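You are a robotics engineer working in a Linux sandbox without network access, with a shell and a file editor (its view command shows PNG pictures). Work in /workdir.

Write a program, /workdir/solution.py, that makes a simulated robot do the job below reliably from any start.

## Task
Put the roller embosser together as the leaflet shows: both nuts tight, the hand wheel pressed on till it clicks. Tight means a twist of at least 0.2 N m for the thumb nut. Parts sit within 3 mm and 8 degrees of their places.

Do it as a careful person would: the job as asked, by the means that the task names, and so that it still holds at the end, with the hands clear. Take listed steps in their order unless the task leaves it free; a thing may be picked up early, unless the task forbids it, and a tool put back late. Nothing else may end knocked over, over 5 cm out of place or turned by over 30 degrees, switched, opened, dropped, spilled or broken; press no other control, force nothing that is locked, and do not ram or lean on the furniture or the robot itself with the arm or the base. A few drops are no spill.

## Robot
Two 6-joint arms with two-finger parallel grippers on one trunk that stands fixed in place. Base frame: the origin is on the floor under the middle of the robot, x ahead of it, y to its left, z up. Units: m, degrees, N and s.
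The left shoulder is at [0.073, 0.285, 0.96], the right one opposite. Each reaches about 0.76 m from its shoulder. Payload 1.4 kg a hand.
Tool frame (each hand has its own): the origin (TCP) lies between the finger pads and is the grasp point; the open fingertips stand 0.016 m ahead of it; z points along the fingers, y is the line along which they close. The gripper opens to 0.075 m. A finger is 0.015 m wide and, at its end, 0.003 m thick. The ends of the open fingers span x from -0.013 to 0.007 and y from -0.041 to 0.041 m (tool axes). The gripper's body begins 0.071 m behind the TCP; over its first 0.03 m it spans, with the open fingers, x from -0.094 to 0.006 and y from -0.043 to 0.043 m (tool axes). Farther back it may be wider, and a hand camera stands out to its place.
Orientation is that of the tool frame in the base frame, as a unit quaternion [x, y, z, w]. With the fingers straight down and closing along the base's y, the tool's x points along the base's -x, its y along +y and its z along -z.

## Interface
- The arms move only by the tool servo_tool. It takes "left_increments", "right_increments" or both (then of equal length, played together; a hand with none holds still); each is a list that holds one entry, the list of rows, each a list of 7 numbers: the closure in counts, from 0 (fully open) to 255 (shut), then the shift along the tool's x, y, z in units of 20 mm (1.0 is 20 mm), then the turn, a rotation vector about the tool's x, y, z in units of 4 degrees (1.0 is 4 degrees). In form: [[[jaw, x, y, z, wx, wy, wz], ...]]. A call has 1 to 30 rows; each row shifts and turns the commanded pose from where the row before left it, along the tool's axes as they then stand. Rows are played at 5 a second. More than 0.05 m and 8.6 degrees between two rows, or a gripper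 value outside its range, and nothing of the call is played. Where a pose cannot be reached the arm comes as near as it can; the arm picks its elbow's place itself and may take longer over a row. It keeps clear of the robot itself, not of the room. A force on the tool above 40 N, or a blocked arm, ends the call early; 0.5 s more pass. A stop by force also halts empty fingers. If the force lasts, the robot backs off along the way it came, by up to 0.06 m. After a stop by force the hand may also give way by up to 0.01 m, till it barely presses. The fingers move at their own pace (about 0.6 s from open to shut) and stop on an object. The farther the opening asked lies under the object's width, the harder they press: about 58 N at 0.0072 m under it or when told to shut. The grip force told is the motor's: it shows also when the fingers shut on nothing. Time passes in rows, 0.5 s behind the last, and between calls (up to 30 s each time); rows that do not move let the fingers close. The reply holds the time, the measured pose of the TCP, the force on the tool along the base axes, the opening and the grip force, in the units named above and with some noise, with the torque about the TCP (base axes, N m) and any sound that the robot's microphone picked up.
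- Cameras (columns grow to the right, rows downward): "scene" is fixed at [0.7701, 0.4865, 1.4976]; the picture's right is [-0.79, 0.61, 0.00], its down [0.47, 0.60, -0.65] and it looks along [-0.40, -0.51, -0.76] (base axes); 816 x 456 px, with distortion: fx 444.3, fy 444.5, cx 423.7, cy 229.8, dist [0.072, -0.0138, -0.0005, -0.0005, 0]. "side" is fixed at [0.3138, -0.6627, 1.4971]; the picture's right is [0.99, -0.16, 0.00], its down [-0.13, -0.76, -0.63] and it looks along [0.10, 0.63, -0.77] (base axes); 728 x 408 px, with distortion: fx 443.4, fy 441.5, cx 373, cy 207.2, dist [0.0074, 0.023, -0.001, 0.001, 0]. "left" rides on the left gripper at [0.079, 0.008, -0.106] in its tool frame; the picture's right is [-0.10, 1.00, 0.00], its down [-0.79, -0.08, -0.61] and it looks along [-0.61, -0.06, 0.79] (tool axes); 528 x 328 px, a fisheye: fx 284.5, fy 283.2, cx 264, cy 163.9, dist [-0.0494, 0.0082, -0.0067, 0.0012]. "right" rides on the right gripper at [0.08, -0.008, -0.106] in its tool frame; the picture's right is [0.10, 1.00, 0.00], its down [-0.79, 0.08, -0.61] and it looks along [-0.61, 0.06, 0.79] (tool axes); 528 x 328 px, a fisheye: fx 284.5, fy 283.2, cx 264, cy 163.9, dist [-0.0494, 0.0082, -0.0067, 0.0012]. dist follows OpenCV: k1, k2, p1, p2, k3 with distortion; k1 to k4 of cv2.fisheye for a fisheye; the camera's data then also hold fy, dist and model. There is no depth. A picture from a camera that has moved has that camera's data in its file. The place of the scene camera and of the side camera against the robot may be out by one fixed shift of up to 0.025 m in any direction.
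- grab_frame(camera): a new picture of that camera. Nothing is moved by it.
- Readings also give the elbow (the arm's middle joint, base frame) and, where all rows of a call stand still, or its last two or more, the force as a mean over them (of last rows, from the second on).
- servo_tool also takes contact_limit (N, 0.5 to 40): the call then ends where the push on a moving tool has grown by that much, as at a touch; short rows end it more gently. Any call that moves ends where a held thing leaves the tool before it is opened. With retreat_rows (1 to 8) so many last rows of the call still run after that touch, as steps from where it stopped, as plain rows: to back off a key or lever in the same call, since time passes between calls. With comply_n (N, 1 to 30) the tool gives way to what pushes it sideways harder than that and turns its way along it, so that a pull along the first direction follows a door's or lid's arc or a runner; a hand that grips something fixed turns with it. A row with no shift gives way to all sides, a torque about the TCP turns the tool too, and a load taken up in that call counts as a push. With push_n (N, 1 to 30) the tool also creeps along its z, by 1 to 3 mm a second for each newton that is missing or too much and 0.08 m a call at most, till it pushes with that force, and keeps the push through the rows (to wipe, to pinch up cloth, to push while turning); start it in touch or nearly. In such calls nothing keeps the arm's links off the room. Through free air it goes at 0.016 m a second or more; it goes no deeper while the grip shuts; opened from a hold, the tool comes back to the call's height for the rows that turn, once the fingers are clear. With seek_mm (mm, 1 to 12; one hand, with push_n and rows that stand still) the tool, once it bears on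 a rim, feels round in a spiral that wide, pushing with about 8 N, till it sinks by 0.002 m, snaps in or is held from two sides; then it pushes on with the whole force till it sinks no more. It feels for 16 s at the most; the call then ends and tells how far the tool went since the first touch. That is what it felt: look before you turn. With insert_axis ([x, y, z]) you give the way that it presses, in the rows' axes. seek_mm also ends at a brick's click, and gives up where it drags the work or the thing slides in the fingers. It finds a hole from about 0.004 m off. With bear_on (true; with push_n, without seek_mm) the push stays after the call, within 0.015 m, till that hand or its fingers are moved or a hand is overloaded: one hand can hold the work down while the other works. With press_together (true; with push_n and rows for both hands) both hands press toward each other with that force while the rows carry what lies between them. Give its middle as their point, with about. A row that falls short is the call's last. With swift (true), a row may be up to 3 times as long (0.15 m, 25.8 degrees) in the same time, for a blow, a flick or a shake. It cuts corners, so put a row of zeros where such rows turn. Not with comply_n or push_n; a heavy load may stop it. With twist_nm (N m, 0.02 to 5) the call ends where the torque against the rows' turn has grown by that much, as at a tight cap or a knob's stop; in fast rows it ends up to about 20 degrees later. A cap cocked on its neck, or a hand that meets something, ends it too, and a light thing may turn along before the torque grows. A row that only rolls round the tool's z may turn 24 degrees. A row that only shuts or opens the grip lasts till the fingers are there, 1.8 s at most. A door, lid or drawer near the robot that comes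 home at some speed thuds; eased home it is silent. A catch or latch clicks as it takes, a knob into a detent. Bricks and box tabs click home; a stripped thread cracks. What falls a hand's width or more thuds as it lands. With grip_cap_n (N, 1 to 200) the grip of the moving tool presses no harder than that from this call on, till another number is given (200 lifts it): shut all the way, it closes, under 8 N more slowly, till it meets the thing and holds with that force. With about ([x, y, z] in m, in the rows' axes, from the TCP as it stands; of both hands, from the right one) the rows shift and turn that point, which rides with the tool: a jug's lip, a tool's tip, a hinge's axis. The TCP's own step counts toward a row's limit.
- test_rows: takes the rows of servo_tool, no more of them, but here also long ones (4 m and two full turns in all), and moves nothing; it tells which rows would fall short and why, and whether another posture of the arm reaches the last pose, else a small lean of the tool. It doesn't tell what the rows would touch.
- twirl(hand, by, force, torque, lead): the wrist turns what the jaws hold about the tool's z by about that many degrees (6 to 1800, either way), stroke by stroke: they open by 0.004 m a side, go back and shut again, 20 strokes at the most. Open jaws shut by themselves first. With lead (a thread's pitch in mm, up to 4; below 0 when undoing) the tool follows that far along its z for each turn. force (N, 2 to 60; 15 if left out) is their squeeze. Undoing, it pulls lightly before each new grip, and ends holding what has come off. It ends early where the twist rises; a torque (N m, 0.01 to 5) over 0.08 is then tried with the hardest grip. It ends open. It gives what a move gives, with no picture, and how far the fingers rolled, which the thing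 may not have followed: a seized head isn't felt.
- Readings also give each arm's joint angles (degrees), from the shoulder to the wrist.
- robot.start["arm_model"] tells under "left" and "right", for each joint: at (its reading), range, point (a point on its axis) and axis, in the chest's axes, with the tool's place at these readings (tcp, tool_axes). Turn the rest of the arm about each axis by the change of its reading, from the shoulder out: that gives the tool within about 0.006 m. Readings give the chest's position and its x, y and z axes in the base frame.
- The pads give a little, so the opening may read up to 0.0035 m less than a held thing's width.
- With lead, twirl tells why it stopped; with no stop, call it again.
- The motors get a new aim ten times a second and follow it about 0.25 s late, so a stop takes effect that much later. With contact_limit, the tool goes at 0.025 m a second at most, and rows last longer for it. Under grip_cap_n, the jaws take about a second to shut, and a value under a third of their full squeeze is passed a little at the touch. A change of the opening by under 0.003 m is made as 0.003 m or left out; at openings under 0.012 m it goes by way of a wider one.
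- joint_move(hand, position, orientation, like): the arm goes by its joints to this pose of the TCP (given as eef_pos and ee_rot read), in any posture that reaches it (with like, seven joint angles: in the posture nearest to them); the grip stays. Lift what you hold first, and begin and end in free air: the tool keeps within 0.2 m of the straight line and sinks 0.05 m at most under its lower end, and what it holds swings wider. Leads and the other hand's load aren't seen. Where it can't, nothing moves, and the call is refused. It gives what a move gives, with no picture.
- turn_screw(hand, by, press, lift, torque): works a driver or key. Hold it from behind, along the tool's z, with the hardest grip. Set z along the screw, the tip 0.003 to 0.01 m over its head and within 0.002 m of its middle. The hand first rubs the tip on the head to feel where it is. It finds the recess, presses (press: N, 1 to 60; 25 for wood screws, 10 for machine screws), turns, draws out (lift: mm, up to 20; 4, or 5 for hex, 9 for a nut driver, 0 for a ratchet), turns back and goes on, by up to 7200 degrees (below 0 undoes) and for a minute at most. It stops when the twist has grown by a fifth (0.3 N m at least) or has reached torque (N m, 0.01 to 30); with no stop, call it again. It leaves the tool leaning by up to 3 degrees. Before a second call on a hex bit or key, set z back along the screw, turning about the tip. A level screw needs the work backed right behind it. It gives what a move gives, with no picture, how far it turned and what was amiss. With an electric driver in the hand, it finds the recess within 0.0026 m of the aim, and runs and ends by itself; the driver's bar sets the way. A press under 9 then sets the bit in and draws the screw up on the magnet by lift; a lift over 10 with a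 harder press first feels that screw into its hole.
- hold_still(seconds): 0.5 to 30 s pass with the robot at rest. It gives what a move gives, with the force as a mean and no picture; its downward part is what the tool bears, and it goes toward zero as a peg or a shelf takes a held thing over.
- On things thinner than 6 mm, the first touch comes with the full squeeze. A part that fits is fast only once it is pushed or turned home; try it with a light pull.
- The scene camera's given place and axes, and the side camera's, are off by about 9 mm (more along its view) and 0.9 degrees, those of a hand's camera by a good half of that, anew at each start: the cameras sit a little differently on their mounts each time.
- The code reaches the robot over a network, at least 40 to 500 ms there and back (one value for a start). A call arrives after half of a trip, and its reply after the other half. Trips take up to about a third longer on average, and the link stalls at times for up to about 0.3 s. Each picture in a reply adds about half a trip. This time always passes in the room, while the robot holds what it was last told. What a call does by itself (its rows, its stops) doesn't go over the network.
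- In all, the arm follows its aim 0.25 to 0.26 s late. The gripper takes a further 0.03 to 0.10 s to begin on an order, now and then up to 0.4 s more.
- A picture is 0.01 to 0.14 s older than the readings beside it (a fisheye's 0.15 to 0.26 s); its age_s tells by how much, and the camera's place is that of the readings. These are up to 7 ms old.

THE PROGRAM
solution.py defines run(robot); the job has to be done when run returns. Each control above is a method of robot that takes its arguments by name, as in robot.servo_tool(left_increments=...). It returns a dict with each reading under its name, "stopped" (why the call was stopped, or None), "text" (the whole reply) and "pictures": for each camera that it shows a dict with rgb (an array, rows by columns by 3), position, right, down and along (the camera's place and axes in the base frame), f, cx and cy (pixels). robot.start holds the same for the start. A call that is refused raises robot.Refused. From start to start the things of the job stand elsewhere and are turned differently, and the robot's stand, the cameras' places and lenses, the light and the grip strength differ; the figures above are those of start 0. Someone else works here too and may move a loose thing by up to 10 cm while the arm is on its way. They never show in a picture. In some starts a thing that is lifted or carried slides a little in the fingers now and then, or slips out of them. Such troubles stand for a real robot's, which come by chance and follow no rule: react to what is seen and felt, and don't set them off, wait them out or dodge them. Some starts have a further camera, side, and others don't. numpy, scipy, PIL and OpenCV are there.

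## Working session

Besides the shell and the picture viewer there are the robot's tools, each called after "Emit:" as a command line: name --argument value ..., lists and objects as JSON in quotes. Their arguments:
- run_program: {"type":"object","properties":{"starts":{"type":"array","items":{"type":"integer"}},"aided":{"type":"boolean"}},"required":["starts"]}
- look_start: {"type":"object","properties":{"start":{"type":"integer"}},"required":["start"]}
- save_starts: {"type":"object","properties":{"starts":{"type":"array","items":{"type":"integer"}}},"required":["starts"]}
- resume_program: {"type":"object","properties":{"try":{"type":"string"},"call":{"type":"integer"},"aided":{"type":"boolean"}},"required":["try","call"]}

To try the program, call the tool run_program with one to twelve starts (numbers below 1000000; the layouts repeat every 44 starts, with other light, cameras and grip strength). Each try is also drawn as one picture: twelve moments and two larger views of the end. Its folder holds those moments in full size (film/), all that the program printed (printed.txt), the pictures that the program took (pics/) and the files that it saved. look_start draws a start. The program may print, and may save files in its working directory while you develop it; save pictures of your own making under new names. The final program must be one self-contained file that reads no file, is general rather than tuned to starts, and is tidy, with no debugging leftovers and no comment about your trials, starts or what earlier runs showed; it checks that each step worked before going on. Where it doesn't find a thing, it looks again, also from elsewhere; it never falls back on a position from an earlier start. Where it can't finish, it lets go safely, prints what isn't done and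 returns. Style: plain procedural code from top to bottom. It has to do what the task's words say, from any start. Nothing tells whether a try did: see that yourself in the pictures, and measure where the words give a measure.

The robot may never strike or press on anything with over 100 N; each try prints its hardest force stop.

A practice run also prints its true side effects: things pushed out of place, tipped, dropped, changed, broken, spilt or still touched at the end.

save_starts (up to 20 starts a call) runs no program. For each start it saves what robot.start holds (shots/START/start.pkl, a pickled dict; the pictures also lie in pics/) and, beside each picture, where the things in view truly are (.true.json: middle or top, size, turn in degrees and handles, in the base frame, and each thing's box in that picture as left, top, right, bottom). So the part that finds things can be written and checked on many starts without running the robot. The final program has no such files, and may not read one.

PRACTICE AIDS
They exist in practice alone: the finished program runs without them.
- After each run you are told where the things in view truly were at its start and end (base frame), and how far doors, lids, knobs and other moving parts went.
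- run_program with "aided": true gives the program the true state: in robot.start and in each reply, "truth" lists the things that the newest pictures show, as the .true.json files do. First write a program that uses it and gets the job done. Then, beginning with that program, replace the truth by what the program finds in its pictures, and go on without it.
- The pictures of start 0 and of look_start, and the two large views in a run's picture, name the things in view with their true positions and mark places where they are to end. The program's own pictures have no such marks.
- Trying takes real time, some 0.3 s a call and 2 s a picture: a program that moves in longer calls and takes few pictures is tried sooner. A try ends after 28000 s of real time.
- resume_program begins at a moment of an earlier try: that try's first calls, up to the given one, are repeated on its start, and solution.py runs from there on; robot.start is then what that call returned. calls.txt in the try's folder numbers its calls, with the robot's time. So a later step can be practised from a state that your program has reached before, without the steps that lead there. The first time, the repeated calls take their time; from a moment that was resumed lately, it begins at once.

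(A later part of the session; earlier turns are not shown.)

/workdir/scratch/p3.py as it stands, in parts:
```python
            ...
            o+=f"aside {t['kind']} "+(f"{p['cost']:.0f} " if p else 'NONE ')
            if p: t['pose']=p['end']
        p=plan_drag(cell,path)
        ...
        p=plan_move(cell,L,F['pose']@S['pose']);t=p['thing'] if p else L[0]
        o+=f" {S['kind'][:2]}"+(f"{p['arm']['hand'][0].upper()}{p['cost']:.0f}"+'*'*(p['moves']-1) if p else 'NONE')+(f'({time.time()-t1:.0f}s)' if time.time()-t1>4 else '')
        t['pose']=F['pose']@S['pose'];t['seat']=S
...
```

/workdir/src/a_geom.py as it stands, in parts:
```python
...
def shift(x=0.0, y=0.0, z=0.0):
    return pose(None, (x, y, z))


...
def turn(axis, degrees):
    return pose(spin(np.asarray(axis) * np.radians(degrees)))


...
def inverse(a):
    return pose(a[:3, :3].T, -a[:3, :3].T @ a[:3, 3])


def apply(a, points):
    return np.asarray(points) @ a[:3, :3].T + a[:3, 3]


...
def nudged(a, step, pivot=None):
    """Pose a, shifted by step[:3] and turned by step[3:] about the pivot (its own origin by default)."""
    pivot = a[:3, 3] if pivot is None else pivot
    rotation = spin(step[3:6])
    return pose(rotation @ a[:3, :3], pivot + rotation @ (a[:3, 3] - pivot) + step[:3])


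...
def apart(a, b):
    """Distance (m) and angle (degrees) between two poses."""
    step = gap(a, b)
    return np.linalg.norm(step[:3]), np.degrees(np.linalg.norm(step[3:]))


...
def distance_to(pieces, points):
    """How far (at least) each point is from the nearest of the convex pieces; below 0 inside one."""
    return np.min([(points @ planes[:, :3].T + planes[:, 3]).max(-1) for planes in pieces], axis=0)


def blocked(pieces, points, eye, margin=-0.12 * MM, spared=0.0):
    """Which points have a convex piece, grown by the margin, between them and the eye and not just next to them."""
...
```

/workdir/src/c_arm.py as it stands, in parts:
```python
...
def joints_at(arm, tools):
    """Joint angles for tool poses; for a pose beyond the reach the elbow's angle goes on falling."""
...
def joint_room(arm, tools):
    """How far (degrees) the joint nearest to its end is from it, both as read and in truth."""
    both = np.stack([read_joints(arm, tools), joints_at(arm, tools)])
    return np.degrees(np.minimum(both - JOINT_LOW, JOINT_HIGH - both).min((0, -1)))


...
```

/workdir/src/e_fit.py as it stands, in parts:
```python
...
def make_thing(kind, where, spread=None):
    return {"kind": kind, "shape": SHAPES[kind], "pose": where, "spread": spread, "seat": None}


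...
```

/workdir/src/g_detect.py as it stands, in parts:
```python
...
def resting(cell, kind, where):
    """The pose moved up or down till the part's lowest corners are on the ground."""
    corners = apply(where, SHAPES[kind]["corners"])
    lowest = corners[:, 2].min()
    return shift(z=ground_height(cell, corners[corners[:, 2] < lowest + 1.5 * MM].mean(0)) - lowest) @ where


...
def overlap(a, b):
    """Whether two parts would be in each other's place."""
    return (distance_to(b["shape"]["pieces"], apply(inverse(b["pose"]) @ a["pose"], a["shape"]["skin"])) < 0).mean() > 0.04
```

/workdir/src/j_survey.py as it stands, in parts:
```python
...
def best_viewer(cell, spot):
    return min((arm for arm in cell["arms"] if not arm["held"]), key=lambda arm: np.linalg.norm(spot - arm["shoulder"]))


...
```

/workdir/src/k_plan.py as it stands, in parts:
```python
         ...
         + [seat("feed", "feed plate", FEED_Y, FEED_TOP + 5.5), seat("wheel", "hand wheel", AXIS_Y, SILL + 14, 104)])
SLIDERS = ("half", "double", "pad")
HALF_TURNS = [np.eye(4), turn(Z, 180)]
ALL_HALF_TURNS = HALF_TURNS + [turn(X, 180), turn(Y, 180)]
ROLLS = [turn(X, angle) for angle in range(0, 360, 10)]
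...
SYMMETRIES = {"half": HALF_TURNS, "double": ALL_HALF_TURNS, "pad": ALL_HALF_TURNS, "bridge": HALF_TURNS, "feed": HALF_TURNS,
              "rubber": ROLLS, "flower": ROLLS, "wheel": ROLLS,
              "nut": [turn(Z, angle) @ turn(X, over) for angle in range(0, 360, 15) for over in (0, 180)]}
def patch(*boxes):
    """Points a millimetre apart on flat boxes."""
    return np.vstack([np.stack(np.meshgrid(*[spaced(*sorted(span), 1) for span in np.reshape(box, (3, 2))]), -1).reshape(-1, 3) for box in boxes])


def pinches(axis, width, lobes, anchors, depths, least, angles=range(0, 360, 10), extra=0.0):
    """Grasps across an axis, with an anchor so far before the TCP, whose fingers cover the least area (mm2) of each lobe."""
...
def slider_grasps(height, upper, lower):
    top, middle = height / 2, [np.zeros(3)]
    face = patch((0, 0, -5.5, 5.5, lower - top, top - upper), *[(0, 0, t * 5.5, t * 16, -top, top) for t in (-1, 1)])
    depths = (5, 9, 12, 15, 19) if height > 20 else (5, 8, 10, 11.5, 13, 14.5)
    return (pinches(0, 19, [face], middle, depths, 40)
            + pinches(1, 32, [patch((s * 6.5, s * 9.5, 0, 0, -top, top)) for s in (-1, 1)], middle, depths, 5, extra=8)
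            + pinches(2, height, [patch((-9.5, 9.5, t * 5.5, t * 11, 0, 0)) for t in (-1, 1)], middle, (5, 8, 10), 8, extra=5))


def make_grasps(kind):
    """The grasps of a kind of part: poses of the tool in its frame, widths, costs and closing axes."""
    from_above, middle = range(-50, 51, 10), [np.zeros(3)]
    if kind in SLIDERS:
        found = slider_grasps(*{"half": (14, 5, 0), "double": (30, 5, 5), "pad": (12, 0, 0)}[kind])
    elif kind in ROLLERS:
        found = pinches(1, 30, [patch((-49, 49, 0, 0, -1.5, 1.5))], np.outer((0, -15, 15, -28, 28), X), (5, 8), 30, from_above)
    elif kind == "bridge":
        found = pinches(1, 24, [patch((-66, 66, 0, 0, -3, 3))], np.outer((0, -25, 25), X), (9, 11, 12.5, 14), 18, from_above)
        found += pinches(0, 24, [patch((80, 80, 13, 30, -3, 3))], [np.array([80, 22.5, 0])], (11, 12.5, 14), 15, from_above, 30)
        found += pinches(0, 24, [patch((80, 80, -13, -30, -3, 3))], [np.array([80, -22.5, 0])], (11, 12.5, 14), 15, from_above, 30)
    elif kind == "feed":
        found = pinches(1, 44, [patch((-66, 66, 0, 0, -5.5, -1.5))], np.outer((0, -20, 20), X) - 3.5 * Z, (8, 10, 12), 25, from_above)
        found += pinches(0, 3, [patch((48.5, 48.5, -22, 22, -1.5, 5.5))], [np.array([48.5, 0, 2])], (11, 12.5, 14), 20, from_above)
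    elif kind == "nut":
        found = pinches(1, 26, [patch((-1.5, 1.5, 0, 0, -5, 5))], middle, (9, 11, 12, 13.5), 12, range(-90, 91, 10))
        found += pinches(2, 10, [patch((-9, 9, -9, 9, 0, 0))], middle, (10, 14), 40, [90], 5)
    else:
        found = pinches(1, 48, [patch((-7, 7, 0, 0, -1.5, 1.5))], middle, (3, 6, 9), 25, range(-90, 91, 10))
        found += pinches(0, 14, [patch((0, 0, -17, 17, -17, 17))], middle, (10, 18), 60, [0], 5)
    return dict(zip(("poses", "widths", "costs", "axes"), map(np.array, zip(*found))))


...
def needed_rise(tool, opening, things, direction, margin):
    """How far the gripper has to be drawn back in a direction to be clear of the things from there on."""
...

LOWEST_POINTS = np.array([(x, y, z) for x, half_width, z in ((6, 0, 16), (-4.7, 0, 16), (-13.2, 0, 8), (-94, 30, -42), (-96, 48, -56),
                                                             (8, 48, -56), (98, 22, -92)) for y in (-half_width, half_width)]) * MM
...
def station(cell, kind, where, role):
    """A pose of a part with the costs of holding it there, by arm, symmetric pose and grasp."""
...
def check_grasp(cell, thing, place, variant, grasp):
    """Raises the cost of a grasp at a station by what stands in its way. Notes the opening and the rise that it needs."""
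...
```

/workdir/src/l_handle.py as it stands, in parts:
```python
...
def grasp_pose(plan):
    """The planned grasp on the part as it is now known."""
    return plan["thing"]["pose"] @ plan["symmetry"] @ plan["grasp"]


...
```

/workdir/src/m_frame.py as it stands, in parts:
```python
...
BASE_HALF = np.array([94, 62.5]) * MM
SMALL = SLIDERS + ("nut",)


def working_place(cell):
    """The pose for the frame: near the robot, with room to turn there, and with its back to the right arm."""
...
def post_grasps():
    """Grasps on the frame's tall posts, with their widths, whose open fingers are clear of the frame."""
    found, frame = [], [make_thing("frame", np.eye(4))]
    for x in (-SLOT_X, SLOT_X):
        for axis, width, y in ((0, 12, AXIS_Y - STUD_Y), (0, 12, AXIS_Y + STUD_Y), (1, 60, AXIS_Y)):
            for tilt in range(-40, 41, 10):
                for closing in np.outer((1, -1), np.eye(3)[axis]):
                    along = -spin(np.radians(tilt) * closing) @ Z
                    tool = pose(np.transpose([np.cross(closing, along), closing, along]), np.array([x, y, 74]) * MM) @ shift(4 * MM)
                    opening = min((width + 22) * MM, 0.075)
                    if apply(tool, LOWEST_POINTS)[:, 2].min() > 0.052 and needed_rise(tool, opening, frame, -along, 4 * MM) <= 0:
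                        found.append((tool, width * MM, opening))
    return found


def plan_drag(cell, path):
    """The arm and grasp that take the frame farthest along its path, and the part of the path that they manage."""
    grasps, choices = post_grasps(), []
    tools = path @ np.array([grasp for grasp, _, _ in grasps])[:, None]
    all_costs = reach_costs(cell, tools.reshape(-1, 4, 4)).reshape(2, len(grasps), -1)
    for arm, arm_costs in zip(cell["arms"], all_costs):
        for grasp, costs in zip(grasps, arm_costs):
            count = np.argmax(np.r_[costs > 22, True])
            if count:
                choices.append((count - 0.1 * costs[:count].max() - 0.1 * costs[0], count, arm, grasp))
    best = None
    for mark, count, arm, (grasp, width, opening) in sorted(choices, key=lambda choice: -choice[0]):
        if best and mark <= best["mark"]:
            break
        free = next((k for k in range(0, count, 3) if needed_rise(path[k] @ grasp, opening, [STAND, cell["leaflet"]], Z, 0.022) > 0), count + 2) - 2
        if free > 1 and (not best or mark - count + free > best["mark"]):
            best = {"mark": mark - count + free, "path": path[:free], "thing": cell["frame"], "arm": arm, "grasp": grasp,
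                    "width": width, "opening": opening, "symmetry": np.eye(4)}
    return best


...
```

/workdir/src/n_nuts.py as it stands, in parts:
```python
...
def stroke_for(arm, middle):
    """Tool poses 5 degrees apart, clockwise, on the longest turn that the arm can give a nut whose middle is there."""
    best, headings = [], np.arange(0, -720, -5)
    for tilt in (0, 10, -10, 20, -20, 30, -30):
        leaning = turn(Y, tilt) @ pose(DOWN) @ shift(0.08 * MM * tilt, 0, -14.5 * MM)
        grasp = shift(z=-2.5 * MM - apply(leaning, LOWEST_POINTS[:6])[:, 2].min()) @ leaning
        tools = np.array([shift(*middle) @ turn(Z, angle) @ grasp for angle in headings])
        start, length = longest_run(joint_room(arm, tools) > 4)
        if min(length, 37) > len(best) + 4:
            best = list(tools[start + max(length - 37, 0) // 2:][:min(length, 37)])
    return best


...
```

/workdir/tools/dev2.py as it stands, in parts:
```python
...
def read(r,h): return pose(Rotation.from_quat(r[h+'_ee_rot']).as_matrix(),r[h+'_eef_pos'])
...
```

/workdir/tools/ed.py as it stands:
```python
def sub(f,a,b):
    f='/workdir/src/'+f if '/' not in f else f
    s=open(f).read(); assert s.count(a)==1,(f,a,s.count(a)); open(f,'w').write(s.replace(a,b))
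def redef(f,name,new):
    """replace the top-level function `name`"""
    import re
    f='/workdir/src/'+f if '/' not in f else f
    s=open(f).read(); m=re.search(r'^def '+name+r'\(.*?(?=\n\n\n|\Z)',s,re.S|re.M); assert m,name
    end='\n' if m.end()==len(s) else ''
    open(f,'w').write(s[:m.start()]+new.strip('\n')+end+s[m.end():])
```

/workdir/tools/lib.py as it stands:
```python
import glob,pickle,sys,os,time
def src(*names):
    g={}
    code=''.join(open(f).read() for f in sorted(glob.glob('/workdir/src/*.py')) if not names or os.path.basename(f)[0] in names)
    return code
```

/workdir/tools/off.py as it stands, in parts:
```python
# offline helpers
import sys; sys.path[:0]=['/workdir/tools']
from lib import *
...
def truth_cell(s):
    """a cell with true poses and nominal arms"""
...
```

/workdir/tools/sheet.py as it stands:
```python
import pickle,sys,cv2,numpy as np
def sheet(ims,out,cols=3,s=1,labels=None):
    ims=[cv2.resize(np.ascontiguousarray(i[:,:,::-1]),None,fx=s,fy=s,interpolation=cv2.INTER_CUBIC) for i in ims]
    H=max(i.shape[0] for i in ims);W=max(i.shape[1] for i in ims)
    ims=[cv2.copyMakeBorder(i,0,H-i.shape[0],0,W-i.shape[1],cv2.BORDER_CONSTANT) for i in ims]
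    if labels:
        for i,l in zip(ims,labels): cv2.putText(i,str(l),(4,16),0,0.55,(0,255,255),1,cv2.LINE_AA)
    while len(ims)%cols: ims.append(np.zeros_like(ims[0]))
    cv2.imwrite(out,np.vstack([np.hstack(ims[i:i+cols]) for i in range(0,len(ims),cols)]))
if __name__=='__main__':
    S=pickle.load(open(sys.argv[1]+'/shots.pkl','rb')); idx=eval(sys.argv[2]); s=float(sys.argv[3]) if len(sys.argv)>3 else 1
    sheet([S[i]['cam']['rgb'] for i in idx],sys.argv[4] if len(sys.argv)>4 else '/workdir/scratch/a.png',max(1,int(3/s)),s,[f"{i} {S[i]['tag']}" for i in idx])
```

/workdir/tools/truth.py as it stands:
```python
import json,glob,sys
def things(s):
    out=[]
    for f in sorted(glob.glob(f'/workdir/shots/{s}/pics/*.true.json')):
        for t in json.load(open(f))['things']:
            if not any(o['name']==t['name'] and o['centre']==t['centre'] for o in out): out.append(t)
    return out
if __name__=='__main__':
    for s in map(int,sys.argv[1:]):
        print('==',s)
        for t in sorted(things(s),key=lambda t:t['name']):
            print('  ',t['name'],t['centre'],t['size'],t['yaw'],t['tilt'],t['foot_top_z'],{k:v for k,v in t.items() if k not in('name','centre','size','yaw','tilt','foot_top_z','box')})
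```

```bash
cd /workdir; export OMP_NUM_THREADS=1 OPENBLAS_NUM_THREADS=1; cat > scratch/p4.py <<'E'
import sys; sys.path[:0]=['/workdir/tools']
from off import *
def diag(cell,t,P,role):
    st=station(cell,t['kind'],P,role);g=cell['grasps'][t['kind']]
    idx=np.argwhere(np.isfinite(st['costs']).any(0));n0=len(idx)
    if len(idx)>400: idx=idx[np.random.default_rng(0).permutation(len(idx))[:400]]
    for v,k in idx: check_grasp(cell,t,st,v,k)
    ok=[(v,k) for v,k in idx if np.isfinite(st['costs'][:,v,k]).any()]
    return f"{role} reach {n0} free {len(ok)} axes {sorted(set(int(g['axes'][k]) for v,k in ok))} best {min([st['costs'][:,v,k].min() for v,k in ok],default=999):.0f}"
for a in sys.argv[1:]:
    s,kind=a.split(':');cell=truth_cell(int(s));F=cell['frame'];F['pose']=working_place(cell)
    S=[S for S in SEATS if S['kind']==kind][0]
    for S2 in SEATS[:[x is S for x in SEATS].index(True)]:
        t=[t for t in cell['things'] if t['kind']==S2['kind'] and not t['seat']][0];t['pose']=F['pose']@S2['pose'];t['seat']=S2
    for t in cell['things']:
        if t['kind']==kind:
            p=t['pose'][:3,3];d=[np.linalg.norm((p-a['shoulder'])[:2]) for a in cell['arms']]
            print(s,kind,(p*1000).round(),'mat',(apply(inverse(cell['mat']['pose']),p)*1000).round(),'dist %.2f'%min(d),'z',t['pose'][:3,2].round(2),'x',t['pose'][:3,0].round(2),diag(cell,t,t['pose'],'start'))
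    print('   ',diag(cell,t,F['pose']@S['pose'],'seat'))
E
python scratch/p4.py 5:feed 5:wheel 0:double 1:double 6:double 14:double 15:double 20:double 22:double 25:double 28:double 33:double 39:double 42:double 0:bridge 3:bridge 9:bridge 28:bridge 35:bridge 39:bridge 1:nut 31:pad 42:pad 9:half 20:half 22:half 24:half 29:half 41:half
```

```text
5 feed [ 550. -170.  762.] mat [ 100. -270.   13.] dist 0.51 z [0. 0. 1.] x [ 0. -1.  0.] start reach 477 free 231 axes [0, 1] best 7
    seat reach 869 free 0 axes [] best 999
5 wheel [476. -90. 773.] mat [  26. -190.   24.] dist 0.47 z [0. 0. 1.] x [ 0. -1.  0.] start reach 680 free 138 axes [0, 1] best 6
    seat reach 938 free 0 axes [] best 999
0 double [ 665. -282.  760.] mat [ 165. -282.   11.] dist 0.61 z [0.41 0.   0.91] x [-0.36  0.92  0.16] start reach 80 free 24 axes [0] best 12
0 double [ 368. -414.  755.] mat [-132. -414.    6.] dist 0.33 z [0. 0. 1.] x [-0.31 -0.95  0.  ] start reach 704 free 375 axes [0, 1] best 2
    seat reach 791 free 0 axes [] best 999
1 double [632. -53. 764.] mat [  91. -113.   15.] dist 0.62 z [0. 0. 1.] x [-0.5   0.87  0.  ] start reach 80 free 36 axes [0] best 10
1 double [ 416. -341.  749.] mat [-125. -401.    0.] dist 0.36 z [ 0.9  -0.44  0.  ] x [ 0. -0. -1.] start reach 104 free 48 axes [2] best 8
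    seat reach 671 free 0 axes [] best 999
6 double [265.  13. 749.] mat [-185.  -25.    0.] dist 0.35 z [-1.    0.02  0.  ] x [-0.  0. -1.] start reach 104 free 0 axes [] best 999
6 double [ 395. -412.  755.] mat [ -33. -442.    6.] dist 0.35 z [0. 0. 1.] x [1.   0.05 0.  ] start reach 744 free 339 axes [0, 1] best 4
    seat reach 893 free 0 axes [] best 999
14 double [288.  -6. 764.] mat [-123. -141.   15.] dist 0.37 z [0. 0. 1.] x [0.17 0.98 0.  ] start reach 936 free 188 axes [0, 1] best 3
14 double [ 438. -277.  749.] mat [  41. -403.    0.] dist 0.38 z [-0.73  0.68  0.  ] x [-0.  0. -1.] start reach 56 free 20 axes [2] best 7
    seat reach 683 free 0 axes [] best 999
15 double [614. -74. 760.] mat [ 164. -174.   11.] dist 0.60 z [0.42 0.   0.91] x [-0.35 -0.92  0.17] start reach 40 free 12 axes [0] best 20
15 double [ 512. -274.  764.] mat [  62. -374.   15.] dist 0.45 z [0. 0. 1.] x [0.92 0.39 0.  ] start reach 720 free 344 axes [0, 1] best 4
    seat reach 893 free 0 axes [] best 999
20 double [ 498. -138.  760.] mat [ 158. -146.   11.] dist 0.47 z [0.42 0.   0.91] x [ 0.25  0.96 -0.12] start reach 236 free 0 axes [] best 999
20 double [ 260. -300.  764.] mat [ -80. -308.   15.] dist 0.20 z [0. 0. 1.] x [-0.09 -1.    0.  ] start reach 656 free 283 axes [0, 1] best 2
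    seat reach 907 free 0 axes [] best 999
22 double [498. 193. 764.] mat [98. 43. 15.] dist 0.45 z [0. 0. 1.] x [-0.67 -0.74  0.  ] start reach 496 free 332 axes [0, 1] best 3
22 double [ 497. -262.  749.] mat [  97. -412.    0.] dist 0.44 z [0.45 0.89 0.  ] x [ 0.  0. -1.] start reach 40 free 20 axes [2] best 7
    seat reach 974 free 0 axes [] best 999
25 double [204. -67. 764.] mat [-146.  -67.   15.] dist 0.27 z [0. 0. 1.] x [ 0.47 -0.88  0.  ] start reach 1184 free 0 axes [] best 999
25 double [ 206. -411.  755.] mat [-144. -411.    6.] dist 0.18 z [0. 0. 1.] x [-0.85 -0.53  0.  ] start reach 544 free 49 axes [0, 1] best 7
    seat reach 873 free 0 axes [] best 999
28 double [ 674. -104.  764.] mat [124. -54.  15.] dist 0.64 z [0. 0. 1.] x [ 1.   -0.03  0.  ] start reach 12 free 0 axes [] best 999
28 double [ 670. -418.  764.] mat [ 120. -368.   15.] dist 0.62 z [0. 0. 1.] x [-0.87 -0.5   0.  ] start reach 52 free 8 axes [1] best 21
    seat reach 632 free 0 axes [] best 999
33 double [ 553. -149.  764.] mat [ 137. -174.   15.] dist 0.52 z [0. 0. 1.] x [-0.41  0.91  0.  ] start reach 424 free 335 axes [0, 1] best 4
33 double [ 414. -374.  749.] mat [   2. -401.    0.] dist 0.36 z [1.   0.03 0.  ] x [ 0.  0. -1.] start reach 104 free 64 axes [2] best 8
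    seat reach 924 free 0 axes [] best 999
39 double [386. -23. 760.] mat [-164. -123.   11.] dist 0.43 z [-0.34  0.    0.94] x [-0.5   0.85 -0.18] start reach 960 free 303 axes [0, 1] best 5
39 double [ 557. -311.  749.] mat [   7. -411.    0.] dist 0.50 z [-0.48  0.87  0.  ] x [-0.  0. -1.] start reach 24 free 12 axes [2] best 8
    seat reach 613 free 0 axes [] best 999
42 double [435. -99. 764.] mat [  35. -149.   15.] dist 0.43 z [0. 0. 1.] x [ 0.16 -0.99  0.  ] start reach 660 free 182 axes [0, 1] best 3
42 double [ 483. -367.  749.] mat [  83. -417.    0.] dist 0.43 z [ 0.31 -0.95  0.  ] x [ 0. -0. -1.] start reach 40 free 20 axes [2] best 6
    seat reach 946 free 0 axes [] best 999
0 bridge [637. 224. 752.] mat [137. 224.   3.] dist 0.58 z [0. 0. 1.] x [0.21 0.98 0.  ] start reach 72 free 6 axes [0] best 30
    seat reach 869 free 0 axes [] best 999
3 bridge [682. 285. 752.] mat [132. 333.   3.] dist 0.62 z [0. 0. 1.] x [ 0.31 -0.95  0.  ] start reach 48 free 18 axes [0] best 30
    seat reach 762 free 0 axes [] best 999
9 bridge [647. 207. 752.] mat [132. 195.   3.] dist 0.59 z [0. 0. 1.] x [ 0.1  -0.99  0.  ] start reach 72 free 6 axes [0] best 33
    seat reach 847 free 0 axes [] best 999
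28 bridge [694. 196. 753.] mat [144. 246.   4.] dist 0.64 z [0.19 0.   0.98] x [ 0.1   0.99 -0.02] start reach 12 free 1 axes [0] best 30
    seat reach 764 free 0 axes [] best 999
35 bridge [647. 204. 752.] mat [144. 139.   3.] dist 0.59 z [0. 0. 1.] x [ 0.05 -1.    0.  ] start reach 72 free 12 axes [0] best 26
    seat reach 852 free 0 axes [] best 999
39 bridge [672. 385. 752.] mat [122. 285.   3.] dist 0.62 z [0. 0. 1.] x [1.   0.02 0.  ] start reach 106 free 0 axes [] best 999
    seat reach 719 free 0 axes [] best 999
1 nut [ 674. -315.  754.] mat [ 133. -375.    5.] dist 0.61 z [0. 0. 1.] x [-0.54  0.84  0.  ] start reach 214 free 0 axes [] best 999
1 nut [ 465. -181.  754.] mat [ -76. -241.    5.] dist 0.42 z [0. 0. 1.] x [ 0.22 -0.97  0.  ] start reach 1976 free 63 axes [1] best 5
    seat reach 590 free 13 axes [1] best 12
31 pad [ 425. -228.  755.] mat [-110. -253.    6.] dist 0.37 z [0. 0. 1.] x [ 0.84 -0.54  0.  ] start reach 576 free 80 axes [0, 1] best 5
31 pad [ 646. -396.  746.] mat [ 111. -421.   -3.] dist 0.59 z [0. 0. 1.] x [-0.53  0.85  0.  ] start reach 4 free 0 axes [] best 999
    seat reach 677 free 0 axes [] best 999
42 pad [ 334. -239.  755.] mat [ -66. -289.    6.] dist 0.28 z [0. 0. 1.] x [0.97 0.22 0.  ] start reach 960 free 102 axes [0, 1] best 6
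42 pad [ 376. -345.  746.] mat [ -24. -395.   -3.] dist 0.32 z [0. 0. 1.] x [-0.36  0.93  0.  ] start reach 232 free 0 axes [] best 999
    seat reach 908 free 0 axes [] best 999
9 half [ 618. -377.  753.] mat [ 103. -389.    4.] dist 0.56 z [-0.   -0.37  0.93] x [ 0.97 -0.21 -0.08] start reach 2 free 0 axes [] best 999
9 half [ 405. -329.  756.] mat [-110. -341.    7.] dist 0.35 z [-0. -0. -1.] x [ 0. -1.  0.] start reach 370 free 100 axes [0, 1] best 3
9 half [ 405. -275.  756.] mat [-110. -287.    7.] dist 0.35 z [0. 0. 1.] x [ 0. -1.  0.] start reach 366 free 96 axes [0, 1] best 4
9 half [ 472. -167.  756.] mat [ -43. -179.    7.] dist 0.43 z [-0. -0. -1.] x [ 0. -1.  0.] start reach 334 free 58 axes [0, 1] best 4
    seat reach 676 free 0 axes [] best 999
20 half [ 209. -283.  756.] mat [-131. -291.    7.] dist 0.15 z [0. 0. 1.] x [0.36 0.93 0.  ] start reach 296 free 0 axes [] best 999
20 half [ 231. -335.  756.] mat [-109. -343.    7.] dist 0.17 z [-0. -0. -1.] x [ 0. -1.  0.] start reach 308 free 32 axes [0, 1] best 10
20 half [ 366. -378.  754.] mat [  26. -386.    5.] dist 0.32 z [ 0.   -0.44  0.9 ] x [-0.93 -0.34 -0.16] start reach 278 free 110 axes [0, 1] best 6
20 half [ 296. -173.  756.] mat [ -44. -181.    7.] dist 0.27 z [-0. -0. -1.] x [ 0. -1.  0.] start reach 498 free 62 axes [0, 1] best 4
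    seat reach 828 free 0 axes [] best 999
22 half [ 441. -265.  747.] mat [  41. -415.   -2.] dist 0.38 z [0. 0. 1.] x [0.24 0.97 0.  ] start reach 146 free 90 axes [0, 1] best 4
22 half [ 290. -192.  756.] mat [-110. -342.    7.] dist 0.25 z [-0. -0. -1.] x [ 0. -1.  0.] start reach 480 free 80 axes [0, 1] best 4
22 half [ 373. -245.  749.] mat [ -27. -395.    0.] dist 0.32 z [-0.82  0.57  0.  ] x [-0.  0. -1.] start reach 28 free 4 axes [2] best 14
22 half [356. -30. 756.] mat [ -44. -180.    7.] dist 0.40 z [-0. -0. -1.] x [ 0. -1.  0.] start reach 338 free 10 axes [1] best 30
    seat reach 886 free 0 axes [] best 999
24 half [ 347. -447.  749.] mat [-105. -402.    0.] dist 0.32 z [-0.34  0.94  0.  ] x [-0.  0. -1.] start reach 28 free 14 axes [2] best 7
24 half [ 342. -387.  756.] mat [-110. -342.    7.] dist 0.30 z [-0. -0. -1.] x [ 0. -1.  0.] start reach 376 free 108 axes [0, 1] best 4
24 half [ 342. -333.  756.] mat [-110. -288.    7.] dist 0.28 z [0. 0. 1.] x [ 0. -1.  0.] start reach 358 free 112 axes [0, 1] best 4
24 half [ 408. -225.  756.] mat [ -44. -180.    7.] dist 0.36 z [-0. -0. -1.] x [ 0. -1.  0.] start reach 372 free 60 axes [0, 1] best 3
    seat reach 758 free 0 axes [] best 999
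29 half [ 548. -289.  749.] mat [  21. -398.    0.] dist 0.49 z [-0.99 -0.14  0.  ] x [-0. -0. -1.] start reach 52 free 26 axes [2] best 8
29 half [ 416. -235.  756.] mat [-110. -342.    7.] dist 0.36 z [-0. -0. -1.] x [ 0.02 -1.    0.  ] start reach 368 free 94 axes [0, 1] best 3
29 half [ 387. -307.  747.] mat [-140. -413.   -2.] dist 0.33 z [0. 0. 1.] x [0.45 0.89 0.  ] start reach 156 free 102 axes [0, 1] best 4
29 half [479. -72. 756.] mat [ -44. -180.    7.] dist 0.48 z [-0. -0. -1.] x [ 0.02 -1.    0.  ] start reach 282 free 56 axes [0, 1] best 4
    seat reach 659 free 0 axes [] best 999
41 half [ 391. -202.  756.] mat [  -9. -302.    7.] dist 0.35 z [0. 0. 1.] x [ 0.99 -0.1   0.  ] start reach 476 free 99 axes [0, 1] best 6
41 half [ 290. -242.  756.] mat [-110. -342.    7.] dist 0.24 z [-0. -0. -1.] x [ 0. -1.  0.] start reach 356 free 78 axes [0, 1] best 4
41 half [ 274. -294.  749.] mat [-126. -394.    0.] dist 0.21 z [-1.    0.09  0.  ] x [-0.  0. -1.] start reach 56 free 26 axes [2] best 8
41 half [356. -80. 756.] mat [ -44. -180.    7.] dist 0.37 z [-0. -0. -1.] x [ 0. -1.  0.] start reach 364 free 48 axes [0, 1] best 4
    seat reach 837 free 0 axes [] best 999
```

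```bash
cd /workdir; export OMP_NUM_THREADS=1 OPENBLAS_NUM_THREADS=1; cp -r src scratch/src_bak1; python - <<'E'
s=open('/workdir/src/k_plan.py').read()
head=s[:s.index('LOWEST_POINTS = ')]
head=head.replace('''            + pinches(2, height,''','''            + [grasp for s in (-1, 1) for grasp in pinches(1, 32, [patch((s * 6.5, s * 9.5, 0, 0, -top, top))], [s * 8 * X], (6, 10), 22, extra=30)]
            + pinches(2, height,''')
head=head.replace('''np.outer((0, -25, 25), X), (9, 11, 12.5, 14), 18, from_above)''','''np.outer((0, -25, 25, -50, 50), X), (9, 11, 12.5, 14), 10, from_above)''')
head=head.replace('middle, (3, 6, 9), 25, range(-90, 91, 10))','middle, (5,), 25, from_above)')
tail='''# The gripper's outermost points: those of a finger, which move with it, and those of the body and the camera.
FINGER_POINTS = np.array([(6, 0, 16), (-4.7, 0, 16), (6, 2.6, 16), (-4.7, 2.6, 16), (-13.2, 2, 8), (-12, 8, -12), (-45, 7, -26), (-94, 10, -42)]) * MM
BODY_POINTS = np.array([(x, y, z) for x, half_width, z in ((-96, 48, -56), (8, 48, -56), (98, 22, -92)) for y in (-half_width, 0, half_width)]) * MM
LEAST_GAP = {"bridge": 0.2 * MM, "nut": 0.8 * MM}
# How far a part may be left to fall or slide into its place, and onto the mat.
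MOST_DROP, MOST_DROP_ON_MAT = {"half": 18 * MM, "double": 12 * MM, "pad": 6 * MM, "rubber": 3 * MM, "flower": 3 * MM}, 5 * MM
REGRASP_COST = 45
HOVER = 0.04
# Turns of the tool against a grasp (degrees). A part squares itself in closing fingers, and falls flat where it is let go tipped.
SQUARE = [(0, 0, 0)]
ASKEW = [(a, 0, b) for a in (0, 12, -12, 24, -24) for b in (0, 12, -12, 24, -24)]
TIPPED = [(0, a, 0) for a in (0, 12, -12, 24, -24)]


def outer_points(tools, openings):
    """For each tool pose and opening, the gripper's outermost points."""
    finger = FINGER_POINTS + np.multiply.outer(openings, Y / 2)[:, None]
    points = np.hstack([finger, finger * (1, -1, 1), np.tile(BODY_POINTS, (len(tools), 1, 1))])
    return points @ tools[:, :3, :3].transpose(0, 2, 1) + tools[:, None, :3, 3]


def touching(points, things):
    """Which sets of points have one inside one of the things."""
    found = np.zeros(len(points), bool)
    if len(points):
        low, high = points.min((0, 1)), points.max((0, 1))
        for thing in things:
            corners = apply(thing["pose"], thing["shape"]["corners"])
            if (corners.min(0) < high).all() and (corners.max(0) > low).all():
                near = ((points > corners.min(0)) & (points < corners.max(0))).all(2) & ~found[:, None]
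                found[np.nonzero(near)[0][distance_to(thing["shape"]["pieces"], apply(inverse(thing["pose"]), points[near])) < 0]] = True
    return found


def reach_costs(cell, tools):
    """For each arm and tool pose, a cost that grows with the tilt and near the joints' ends; infinite beyond them."""
    costs = []
    for arm in cell["arms"]:
        room = joint_room(arm, tools)
        close = np.maximum(0.15 - np.hypot(*(tools[:, :2, 3] - arm["shoulder"][:2]).T), 0)
        roll = np.abs(np.degrees(joints_at(arm, tools)[:, 4:])) @ (0.05, 0.03)
        costs.append(np.where(room > 0, 0.2 * np.maximum(9 - room, 0) ** 2 + 1000 * close + roll, np.inf))
    return np.array(costs) + 0.005 * np.degrees(np.arccos(np.clip(-tools[:, 2, 2], -1, 1))) ** 2


def obstacles(cell, thing):
    return [other for other in cell["things"] + [cell["rests"], cell["leaflet"]] if other is not thing]


def station(cell, thing, where, role, skews=SQUARE):
    """A pose where a part is taken, laid down or seated, with the costs of that by arm, variant (symmetry and skew) and grasp."""
    kind = thing["kind"]
    if kind not in cell["grasps"]:
        cell["grasps"][kind] = make_grasps(kind)
    grasps, symmetries = cell["grasps"][kind], np.array(SYMMETRIES[kind] * len(skews))
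    skews = np.repeat(skews, len(SYMMETRIES[kind]), axis=0)
    turns = np.array([nudged(np.eye(4), np.r_[0, 0, 0, np.radians(skew)], 0.01 * Z) for skew in skews])
    poses, sizes = where @ symmetries, np.linalg.norm(skews, axis=1)
    usable = np.einsum("vi,gij,vj->vg", poses[:, 2, :3], grasps["poses"][:, :3, :3], turns[:, :3, 2]) < -0.55
    if role == "seat":
        usable &= grasps["axes"] == (0 if kind in SLIDERS + ("feed",) else 1)
    variant, grasp = np.nonzero(usable)
    tools = poses[variant] @ grasps["poses"][grasp] @ turns[variant]
    drops = {"take": 0 * sizes, "lay": MOST_DROP_ON_MAT + 0.2 * MM * sizes, "seat": 0 * sizes + MOST_DROP.get(kind, 0)}[role]
    points = outer_points(tools, grasps["widths"][grasp] + 5 * MM) + drops[variant, None, None] * Z
    free = ~touching(points, [cell["ground"], STAND] + obstacles(cell, thing))
    costs = np.full((2,) + usable.shape, np.inf, np.float32)
    costs[:, variant[free], grasp[free]] = reach_costs(cell, tools[free]) + grasps["costs"][grasp[free]] / 2 + sizes[variant[free]]
    return {"role": role, "poses": poses, "symmetries": symmetries, "turns": turns, "sizes": sizes, "drops": drops,
            "costs": costs, "best": costs.min(1), "checked": {}}


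def check_grasp(cell, thing, place, variant, grasp):
    """Raises the cost of a grasp at a station by what stands in its way, and notes how it is done. Returns the rise in cost."""
    kind, grasps, others = thing["kind"], cell["grasps"][thing["kind"]], obstacles(cell, thing)
    tool, width = place["poses"][variant] @ grasps["poses"][grasp] @ place["turns"][variant], grasps["widths"][grasp]
    held, rise, extra = tool @ inverse(grasps["poses"][grasp]), 0.0, np.inf
    if place["role"] == "take":
        for side, margin, cost in ((7, 3, 0), (4.5, 2, 6), (3, 0.8, 20)):
            opening = min(width + (2 * side + 0.45 * place["sizes"][variant]) * MM, 0.074)
            if (needed_rise(tool, opening, [cell["ground"]], Z, LEAST_GAP.get(kind, 1.2 * MM)) <= 0
                    and needed_rise(tool, opening, others, -tool[:3, 2], margin * MM) <= 0):
                eye = apply(tool, cell["arms"][0]["mount"][:3, 3] * (1, 0, 1) - HOVER * Z)
                extra = cost + 40 * blocked(STAND["shape"]["pieces"], thing["pose"][None, :3, 3] - 0.015 * X, eye)[0]
                break
    else:
        way = cell["frame"]["pose"][:3, 0] if (kind, place["role"]) == ("wheel", "seat") else Z
        opening = width + (5 if place["role"] == "seat" else 12) * MM
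        rise = max(needed_rise(tool, opening, others + [cell["ground"]], way, 1.5 * MM), needed_rise(tool, width, others, way, 1.5 * MM), 0)
        if place["role"] == "lay":
            rise = max(rise, cell["mat"]["pose"][2, 3] - apply(held, thing["shape"]["corners"])[:, 2].min())
        if rise <= place["drops"][variant]:
            extra = 700 * rise
    if extra < np.inf and needed_rise(tool, opening, [STAND], Z, 0.012) > 0:
        extra = np.inf
    place["checked"][variant, grasp] = {"opening": opening, "rise": rise, "held": held, "pose": place["poses"][variant],
                                        "symmetry": place["symmetries"][variant], "skew": place["turns"][variant]}
    place["costs"][:, variant, grasp] += extra
    place["best"][:, grasp] = place["costs"][:, :, grasp].min(1)
    return extra


def cheapest_way(start, stages, goal):
    """The cheapest series of moves from the start by way of up to two stages: its cost, and for each move its ends, arm and grasp."""
    arriving, onward = [goal["best"]], []
    if stages:
        laying, taking = [np.array([stage[end]["best"] for stage in stages]) for end in (0, 1)]
        for _ in range(2):
            onward.append((taking + arriving[-1]).min((1, 2)) + REGRASP_COST)
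            arriving.append((laying + onward[-1][:, None, None]).min(0))
    totals = [(start["best"] + table).min() for table in arriving]
    moves, here = [], start
    for level in range(int(np.argmin(totals)), -1, -1):
        arm, grasp = np.unravel_index((here["best"] + arriving[level]).argmin(), here["best"].shape)
        there, following = stages[np.argmin(laying[:, arm, grasp] + onward[level - 1])] if level else (goal, None)
        moves.append((here, there, arm, grasp))
        here = following
    return min(totals), moves


def first_move(cell, thing, start, stages, goal, bound=np.inf):
    """The first move on the cheapest way all of whose grasps are free of obstacles, or None if that costs more than the bound."""
    for _ in range(1500):
        cost, moves = cheapest_way(start, stages, goal)
        if cost >= bound:
            break
        ends = [(place, place["costs"][arm, :, grasp].argmin(), grasp) for here, there, arm, grasp in moves for place in (here, there)]
        if not any(end[1:] not in end[0]["checked"] and check_grasp(cell, thing, *end) > 2 for end in ends):
            (_, there, arm, grasp), grasps = moves[0], cell["grasps"][thing["kind"]]
            taking, release = [place["checked"][variant, grasp] for place, variant, _ in ends[:2]]
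            return {"cost": cost, "moves": len(moves), "thing": thing, "arm": cell["arms"][arm], "final": there["role"] == "seat", "release": release,
                    "grasp": grasps["poses"][grasp], "width": grasps["widths"][grasp], **{key: taking[key] for key in ("opening", "symmetry", "skew")}}
    return None


def free_spots(cell, thing, avoid=()):
    """For each arm a spot on the mat that it reaches well and that has room round it."""
    radius = thing["shape"]["radius"]
    limits = MAT_HALF * MM - min(radius, 0.06) - 0.012
    spots = apply(cell["mat"]["pose"], GRID[::3, ::3][(np.abs(GRID[::3, ::3, :2]) < limits).all(2)])
    others = [other for other in cell["things"] + [cell["rests"]] + list(avoid) if other is not thing]
    tops = [apply(other["pose"], other["shape"]["points"][::6]) for other in others]
    room = np.min([(np.linalg.norm(spots[:, None, :2] - top[:, :2], axis=2) - 0.6 * (top[:, 2] - spots[0, 2])).min(1) for top in tops], 0) - radius
    for other in others:
        room[distance_to(other["shape"]["pieces"], apply(inverse(other["pose"]), spots + 3 * MM * Z)) < 0] = -1
    costs = [np.abs(np.linalg.norm((spots - arm["shoulder"])[:, :2], axis=1) - 0.31) + 4 * np.maximum(0.03 - room, 0) for arm in cell["arms"]]
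    return [spots[cost.argmin()] for cost in costs]


def resting_places(cell, thing, avoid=()):
    """Poses in which the part can lie on the free spots of the mat."""
    kind, found = thing["kind"], []
    lies = [lie for lie, _ in LIES[kind] if lie is UPRIGHT or kind == "half" and lie is not ON_END]
    for spot in free_spots(cell, thing, avoid):
        for lie in lies:
            for yaw in range(0, 360 if kind == "wheel" or lie is ON_SIDE else 180, 20):
                placed = make_thing(kind, resting(cell, kind, shift(*spot) @ turn(Z, yaw) @ lie))
                if not any(overlap(placed, other) for other in cell["things"] + [cell["rests"]] if other is not thing):
                    found.append(placed["pose"])
    return found


def plan_move(cell, things, where):
    """The next move of whichever of the parts is most easily brought to a pose in the frame, or None."""
    kind, best = things[0]["kind"], None
    goal = station(cell, things[0], where, "seat")
    for taking, laying, good_enough in ((SQUARE, None, 55), (ASKEW, None, 70), (ASKEW, SQUARE, 130), (ASKEW, TIPPED, np.inf)):
        for thing in things:
            places = resting_places(cell, thing) if laying and kind not in ROLLERS else []
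            stages = [(station(cell, thing, place, "lay", laying if kind in SMALL else SQUARE), station(cell, thing, place, "take")) for place in places]
            start = station(cell, thing, thing["pose"], "take", taking if kind in SMALL + ("bridge",) else SQUARE)
            best = first_move(cell, thing, start, stages, goal, best["cost"] if best else np.inf) or best
        if best and best["cost"] < good_enough:
            break
    return best


def plan_aside(cell, thing, avoid):
    """A move of a part to a free spot that is clear of the things to be avoided, or None."""
    start, best = station(cell, thing, thing["pose"], "take", ASKEW), None
    for place in resting_places(cell, thing, avoid):
        best = first_move(cell, thing, start, [], station(cell, thing, place, "lay", TIPPED), best["cost"] if best else np.inf) or best
    return best
'''
head=head.replace('SLIDERS = ("half", "double", "pad")\n','SLIDERS = ("half", "double", "pad")\nSMALL = SLIDERS + ("nut",)\n')
open('/workdir/src/k_plan.py','w').write(head+tail)
import sys; sys.path[:0]=['/workdir/tools']
from ed import *
sub('m_frame.py','SMALL = SLIDERS + ("nut",)\n','')
sub('m_frame.py','apply(tool, LOWEST_POINTS)[:, 2].min() > 0.052','outer_points(tool[None], [opening])[0, :, 2].min() > 0.052')
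sub('m_frame.py','"symmetry": np.eye(4)}','"symmetry": np.eye(4), "skew": np.eye(4)}')
sub('n_nuts.py','LOWEST_POINTS[:6]','FINGER_POINTS[:5]')
sub('l_handle.py','@ plan["symmetry"] @ plan["grasp"]','@ plan["symmetry"] @ plan["grasp"] @ plan["skew"]')
s=open('/workdir/scratch/p3.py').read()
s=s.replace("t['pose']=p['end']","t['pose']=p['release']['pose']")
s=s.replace("""+'*'*(p['moves']-1) if p""","""+'*'*(p['moves']-1)+'~'*int(apart(p['skew'],np.eye(4))[1]/11) if p""")
open('/workdir/scratch/p3.py','w').write(s)
E
(timeout 570 python scratch/p3.py 0 6 14 20 22 24 28 42 4 > scratch/p3a.txt 2>&1 &  timeout 570 python scratch/p3.py 1 3 9 15 25 29 31 33 39 41 > scratch/p3b.txt 2>&1; wait); sort -n scratch/p3a.txt scratch/p3b.txt
```

```text
0 [400. -20.] r24/24 0s | haR19 haR14 ruL20 doR5 doR42~ flL19 haR10 haR10 paR9 paR9 brL117*~~ nuR12 nuR11 feNONE whR15 | strokes [180, 180] clamp 29 9s
1 [441.  40.] l19/19 0s | haR18 haR23 ruL20 doR21 doR127*~ flL18 haR12 haR12 paR12 paR14 brL14 nuR19 nuR90*~(5s) feNONE whR16 | strokes [135, 180] clamp 38 11s
3 [450. -60.] r7/7 0s | haR18 haR33~ ruL37 doR6 doR20~ flL17 haR12 haR10 paR10 paR8 brNONE(6s) nuR13 nuR10 feNONE whR16 | strokes [180, 180] clamp 21 13s
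4 [350.  72.] aside double 5 l29/29 3s | haR19 haR43~~ ruL20 doR4 doL7 flL18 haR10 haR13 paR7 paR11 brL11 nuR12 nuR11 feNONE whNONE | strokes [180, 180] clamp 42 8s
6 [350.  13.] aside double 83 r41/41 4s | haR19 haR14 ruL20 doR5 doR6 flL12 haR10 haR11 paR7 paR7 brL10 nuR10 nuR12 feNONE(5s) whNONE | strokes [180, 180] clamp 34 12s
9 [415.   0.] r24/24 0s | haR16 haR45~ ruL20 doR6 doR6 flL19 haR11 haR10 paR9 paR8 brL126* nuR13 nuR10 feNONE whR15 | strokes [180, 180] clamp 33 9s
14 [413. 108.] l21/21 0s | haL19 haR26 ruL15 doL8 doR129*(4s) flL12 haL13 haL39~ paR13 paR16 brL10 nuR20 nuR17 feNONE whR41 | strokes [180, 180] clamp 40 10s
15 [350.  72.] r9/9 0s | haR16 haR13 ruL20 doR6 doR102*~~ flL18 haR10 haR13 paR7 paR10 brL26~ nuR12 nuR11 feNONE whNONE | strokes [180, 180] clamp 42 12s
20 [344.   4.] r16/16 0s | haR19 haR108*~(11s) ruL21 doR6 doR89*~ flL12 haR11 haR17 paR7 paR17 brL6 nuR10 nuR10 feNONE whNONE | strokes [180, 180] clamp 32 21s
22 [300.  82.] aside half 8 l30/30 4s | haR17 haL154*~(23s) ruL19 doL8 doR127*(6s) flL17 haR10 haR11 paR10 paR79* brL6 nuR11 nuR10 feNONE whNONE | strokes [180, 180] clamp 33 39s
24 [352. -57.] aside double 8 l18/18 2s | haR17 haR141*(22s) ruL21 doR5 doR9 flL20 haR11 haR10 paR8 paR9 brL9 nuR10 nuR10 feNONE whR17 | strokes [180, 180] clamp 21 27s
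25 [362.   4.] l38/38 0s | haR19 haR14 ruL20 doR22~ doR25~ flL18 haR11 haR24 paR7 paR12 brL6 nuR10 nuR10 feNONE whR16 | strokes [180, 180] clamp 33 8s
28 [450. -62.] r33/33 0s | haR17 haR13 ruL37 doR36~ doR50~~ flL37 haR12 haR10 paR11 paR8 brNONE nuR22 nuR30 feNONE whR16 | strokes [180, 180] clamp 20 8s
29 [420.  79.] l24/24 0s | haR17 haR154*~(22s) ruL20 doR7 doR36 flL12 haR15 haR16 paR15 paR16 brL23 nuR22 nuR23 feNONE whR18 | strokes [155, 180] clamp 41 26s
31 [435.   5.] aside double 8 l25/25 3s | haR19 haR14 ruL20 doR7 doL7 flL19 haR12 haR12 paR11 paR109*~~ brL25 nuR16 nuR12 feNONE whR15 | strokes [160, 180] clamp 34 6s
33 [335.   9.] l25/25 0s | haR16 haR39~~ ruL20 doR9 doR134*~(5s) flL12 haR10 haR11 paR7 paR17 brL14 nuR10 nuR11 feNONE whNONE | strokes [180, 180] clamp 33 14s
39 [450.  72.] aside double 8 l32/32 3s | haR27 haR55~ ruL20 doL21 doR128* flL18 haR15 haR16 paR14 paR14 brL147*~~ nuR27 nuR16 feNONE whR18 | strokes [125, 180] clamp 38 11s
41 [340.  80.] r9/9 0s | haR18 haR191**(23s) ruL20 doR7 doL7 flL18 haR10 haR13 paR8 paR12 brL9 nuR12 nuR11 feNONE whNONE | strokes [180, 180] clamp 41 29s
42 [324.  30.] l51/51 0s | haR19 haR18 ruL20 doR5 doR124* flL18 haR10 haR11 paR9 paR89*~ brL9 nuR10 nuR15 feNONE whNONE | strokes [180, 180] clamp 35 12s
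```

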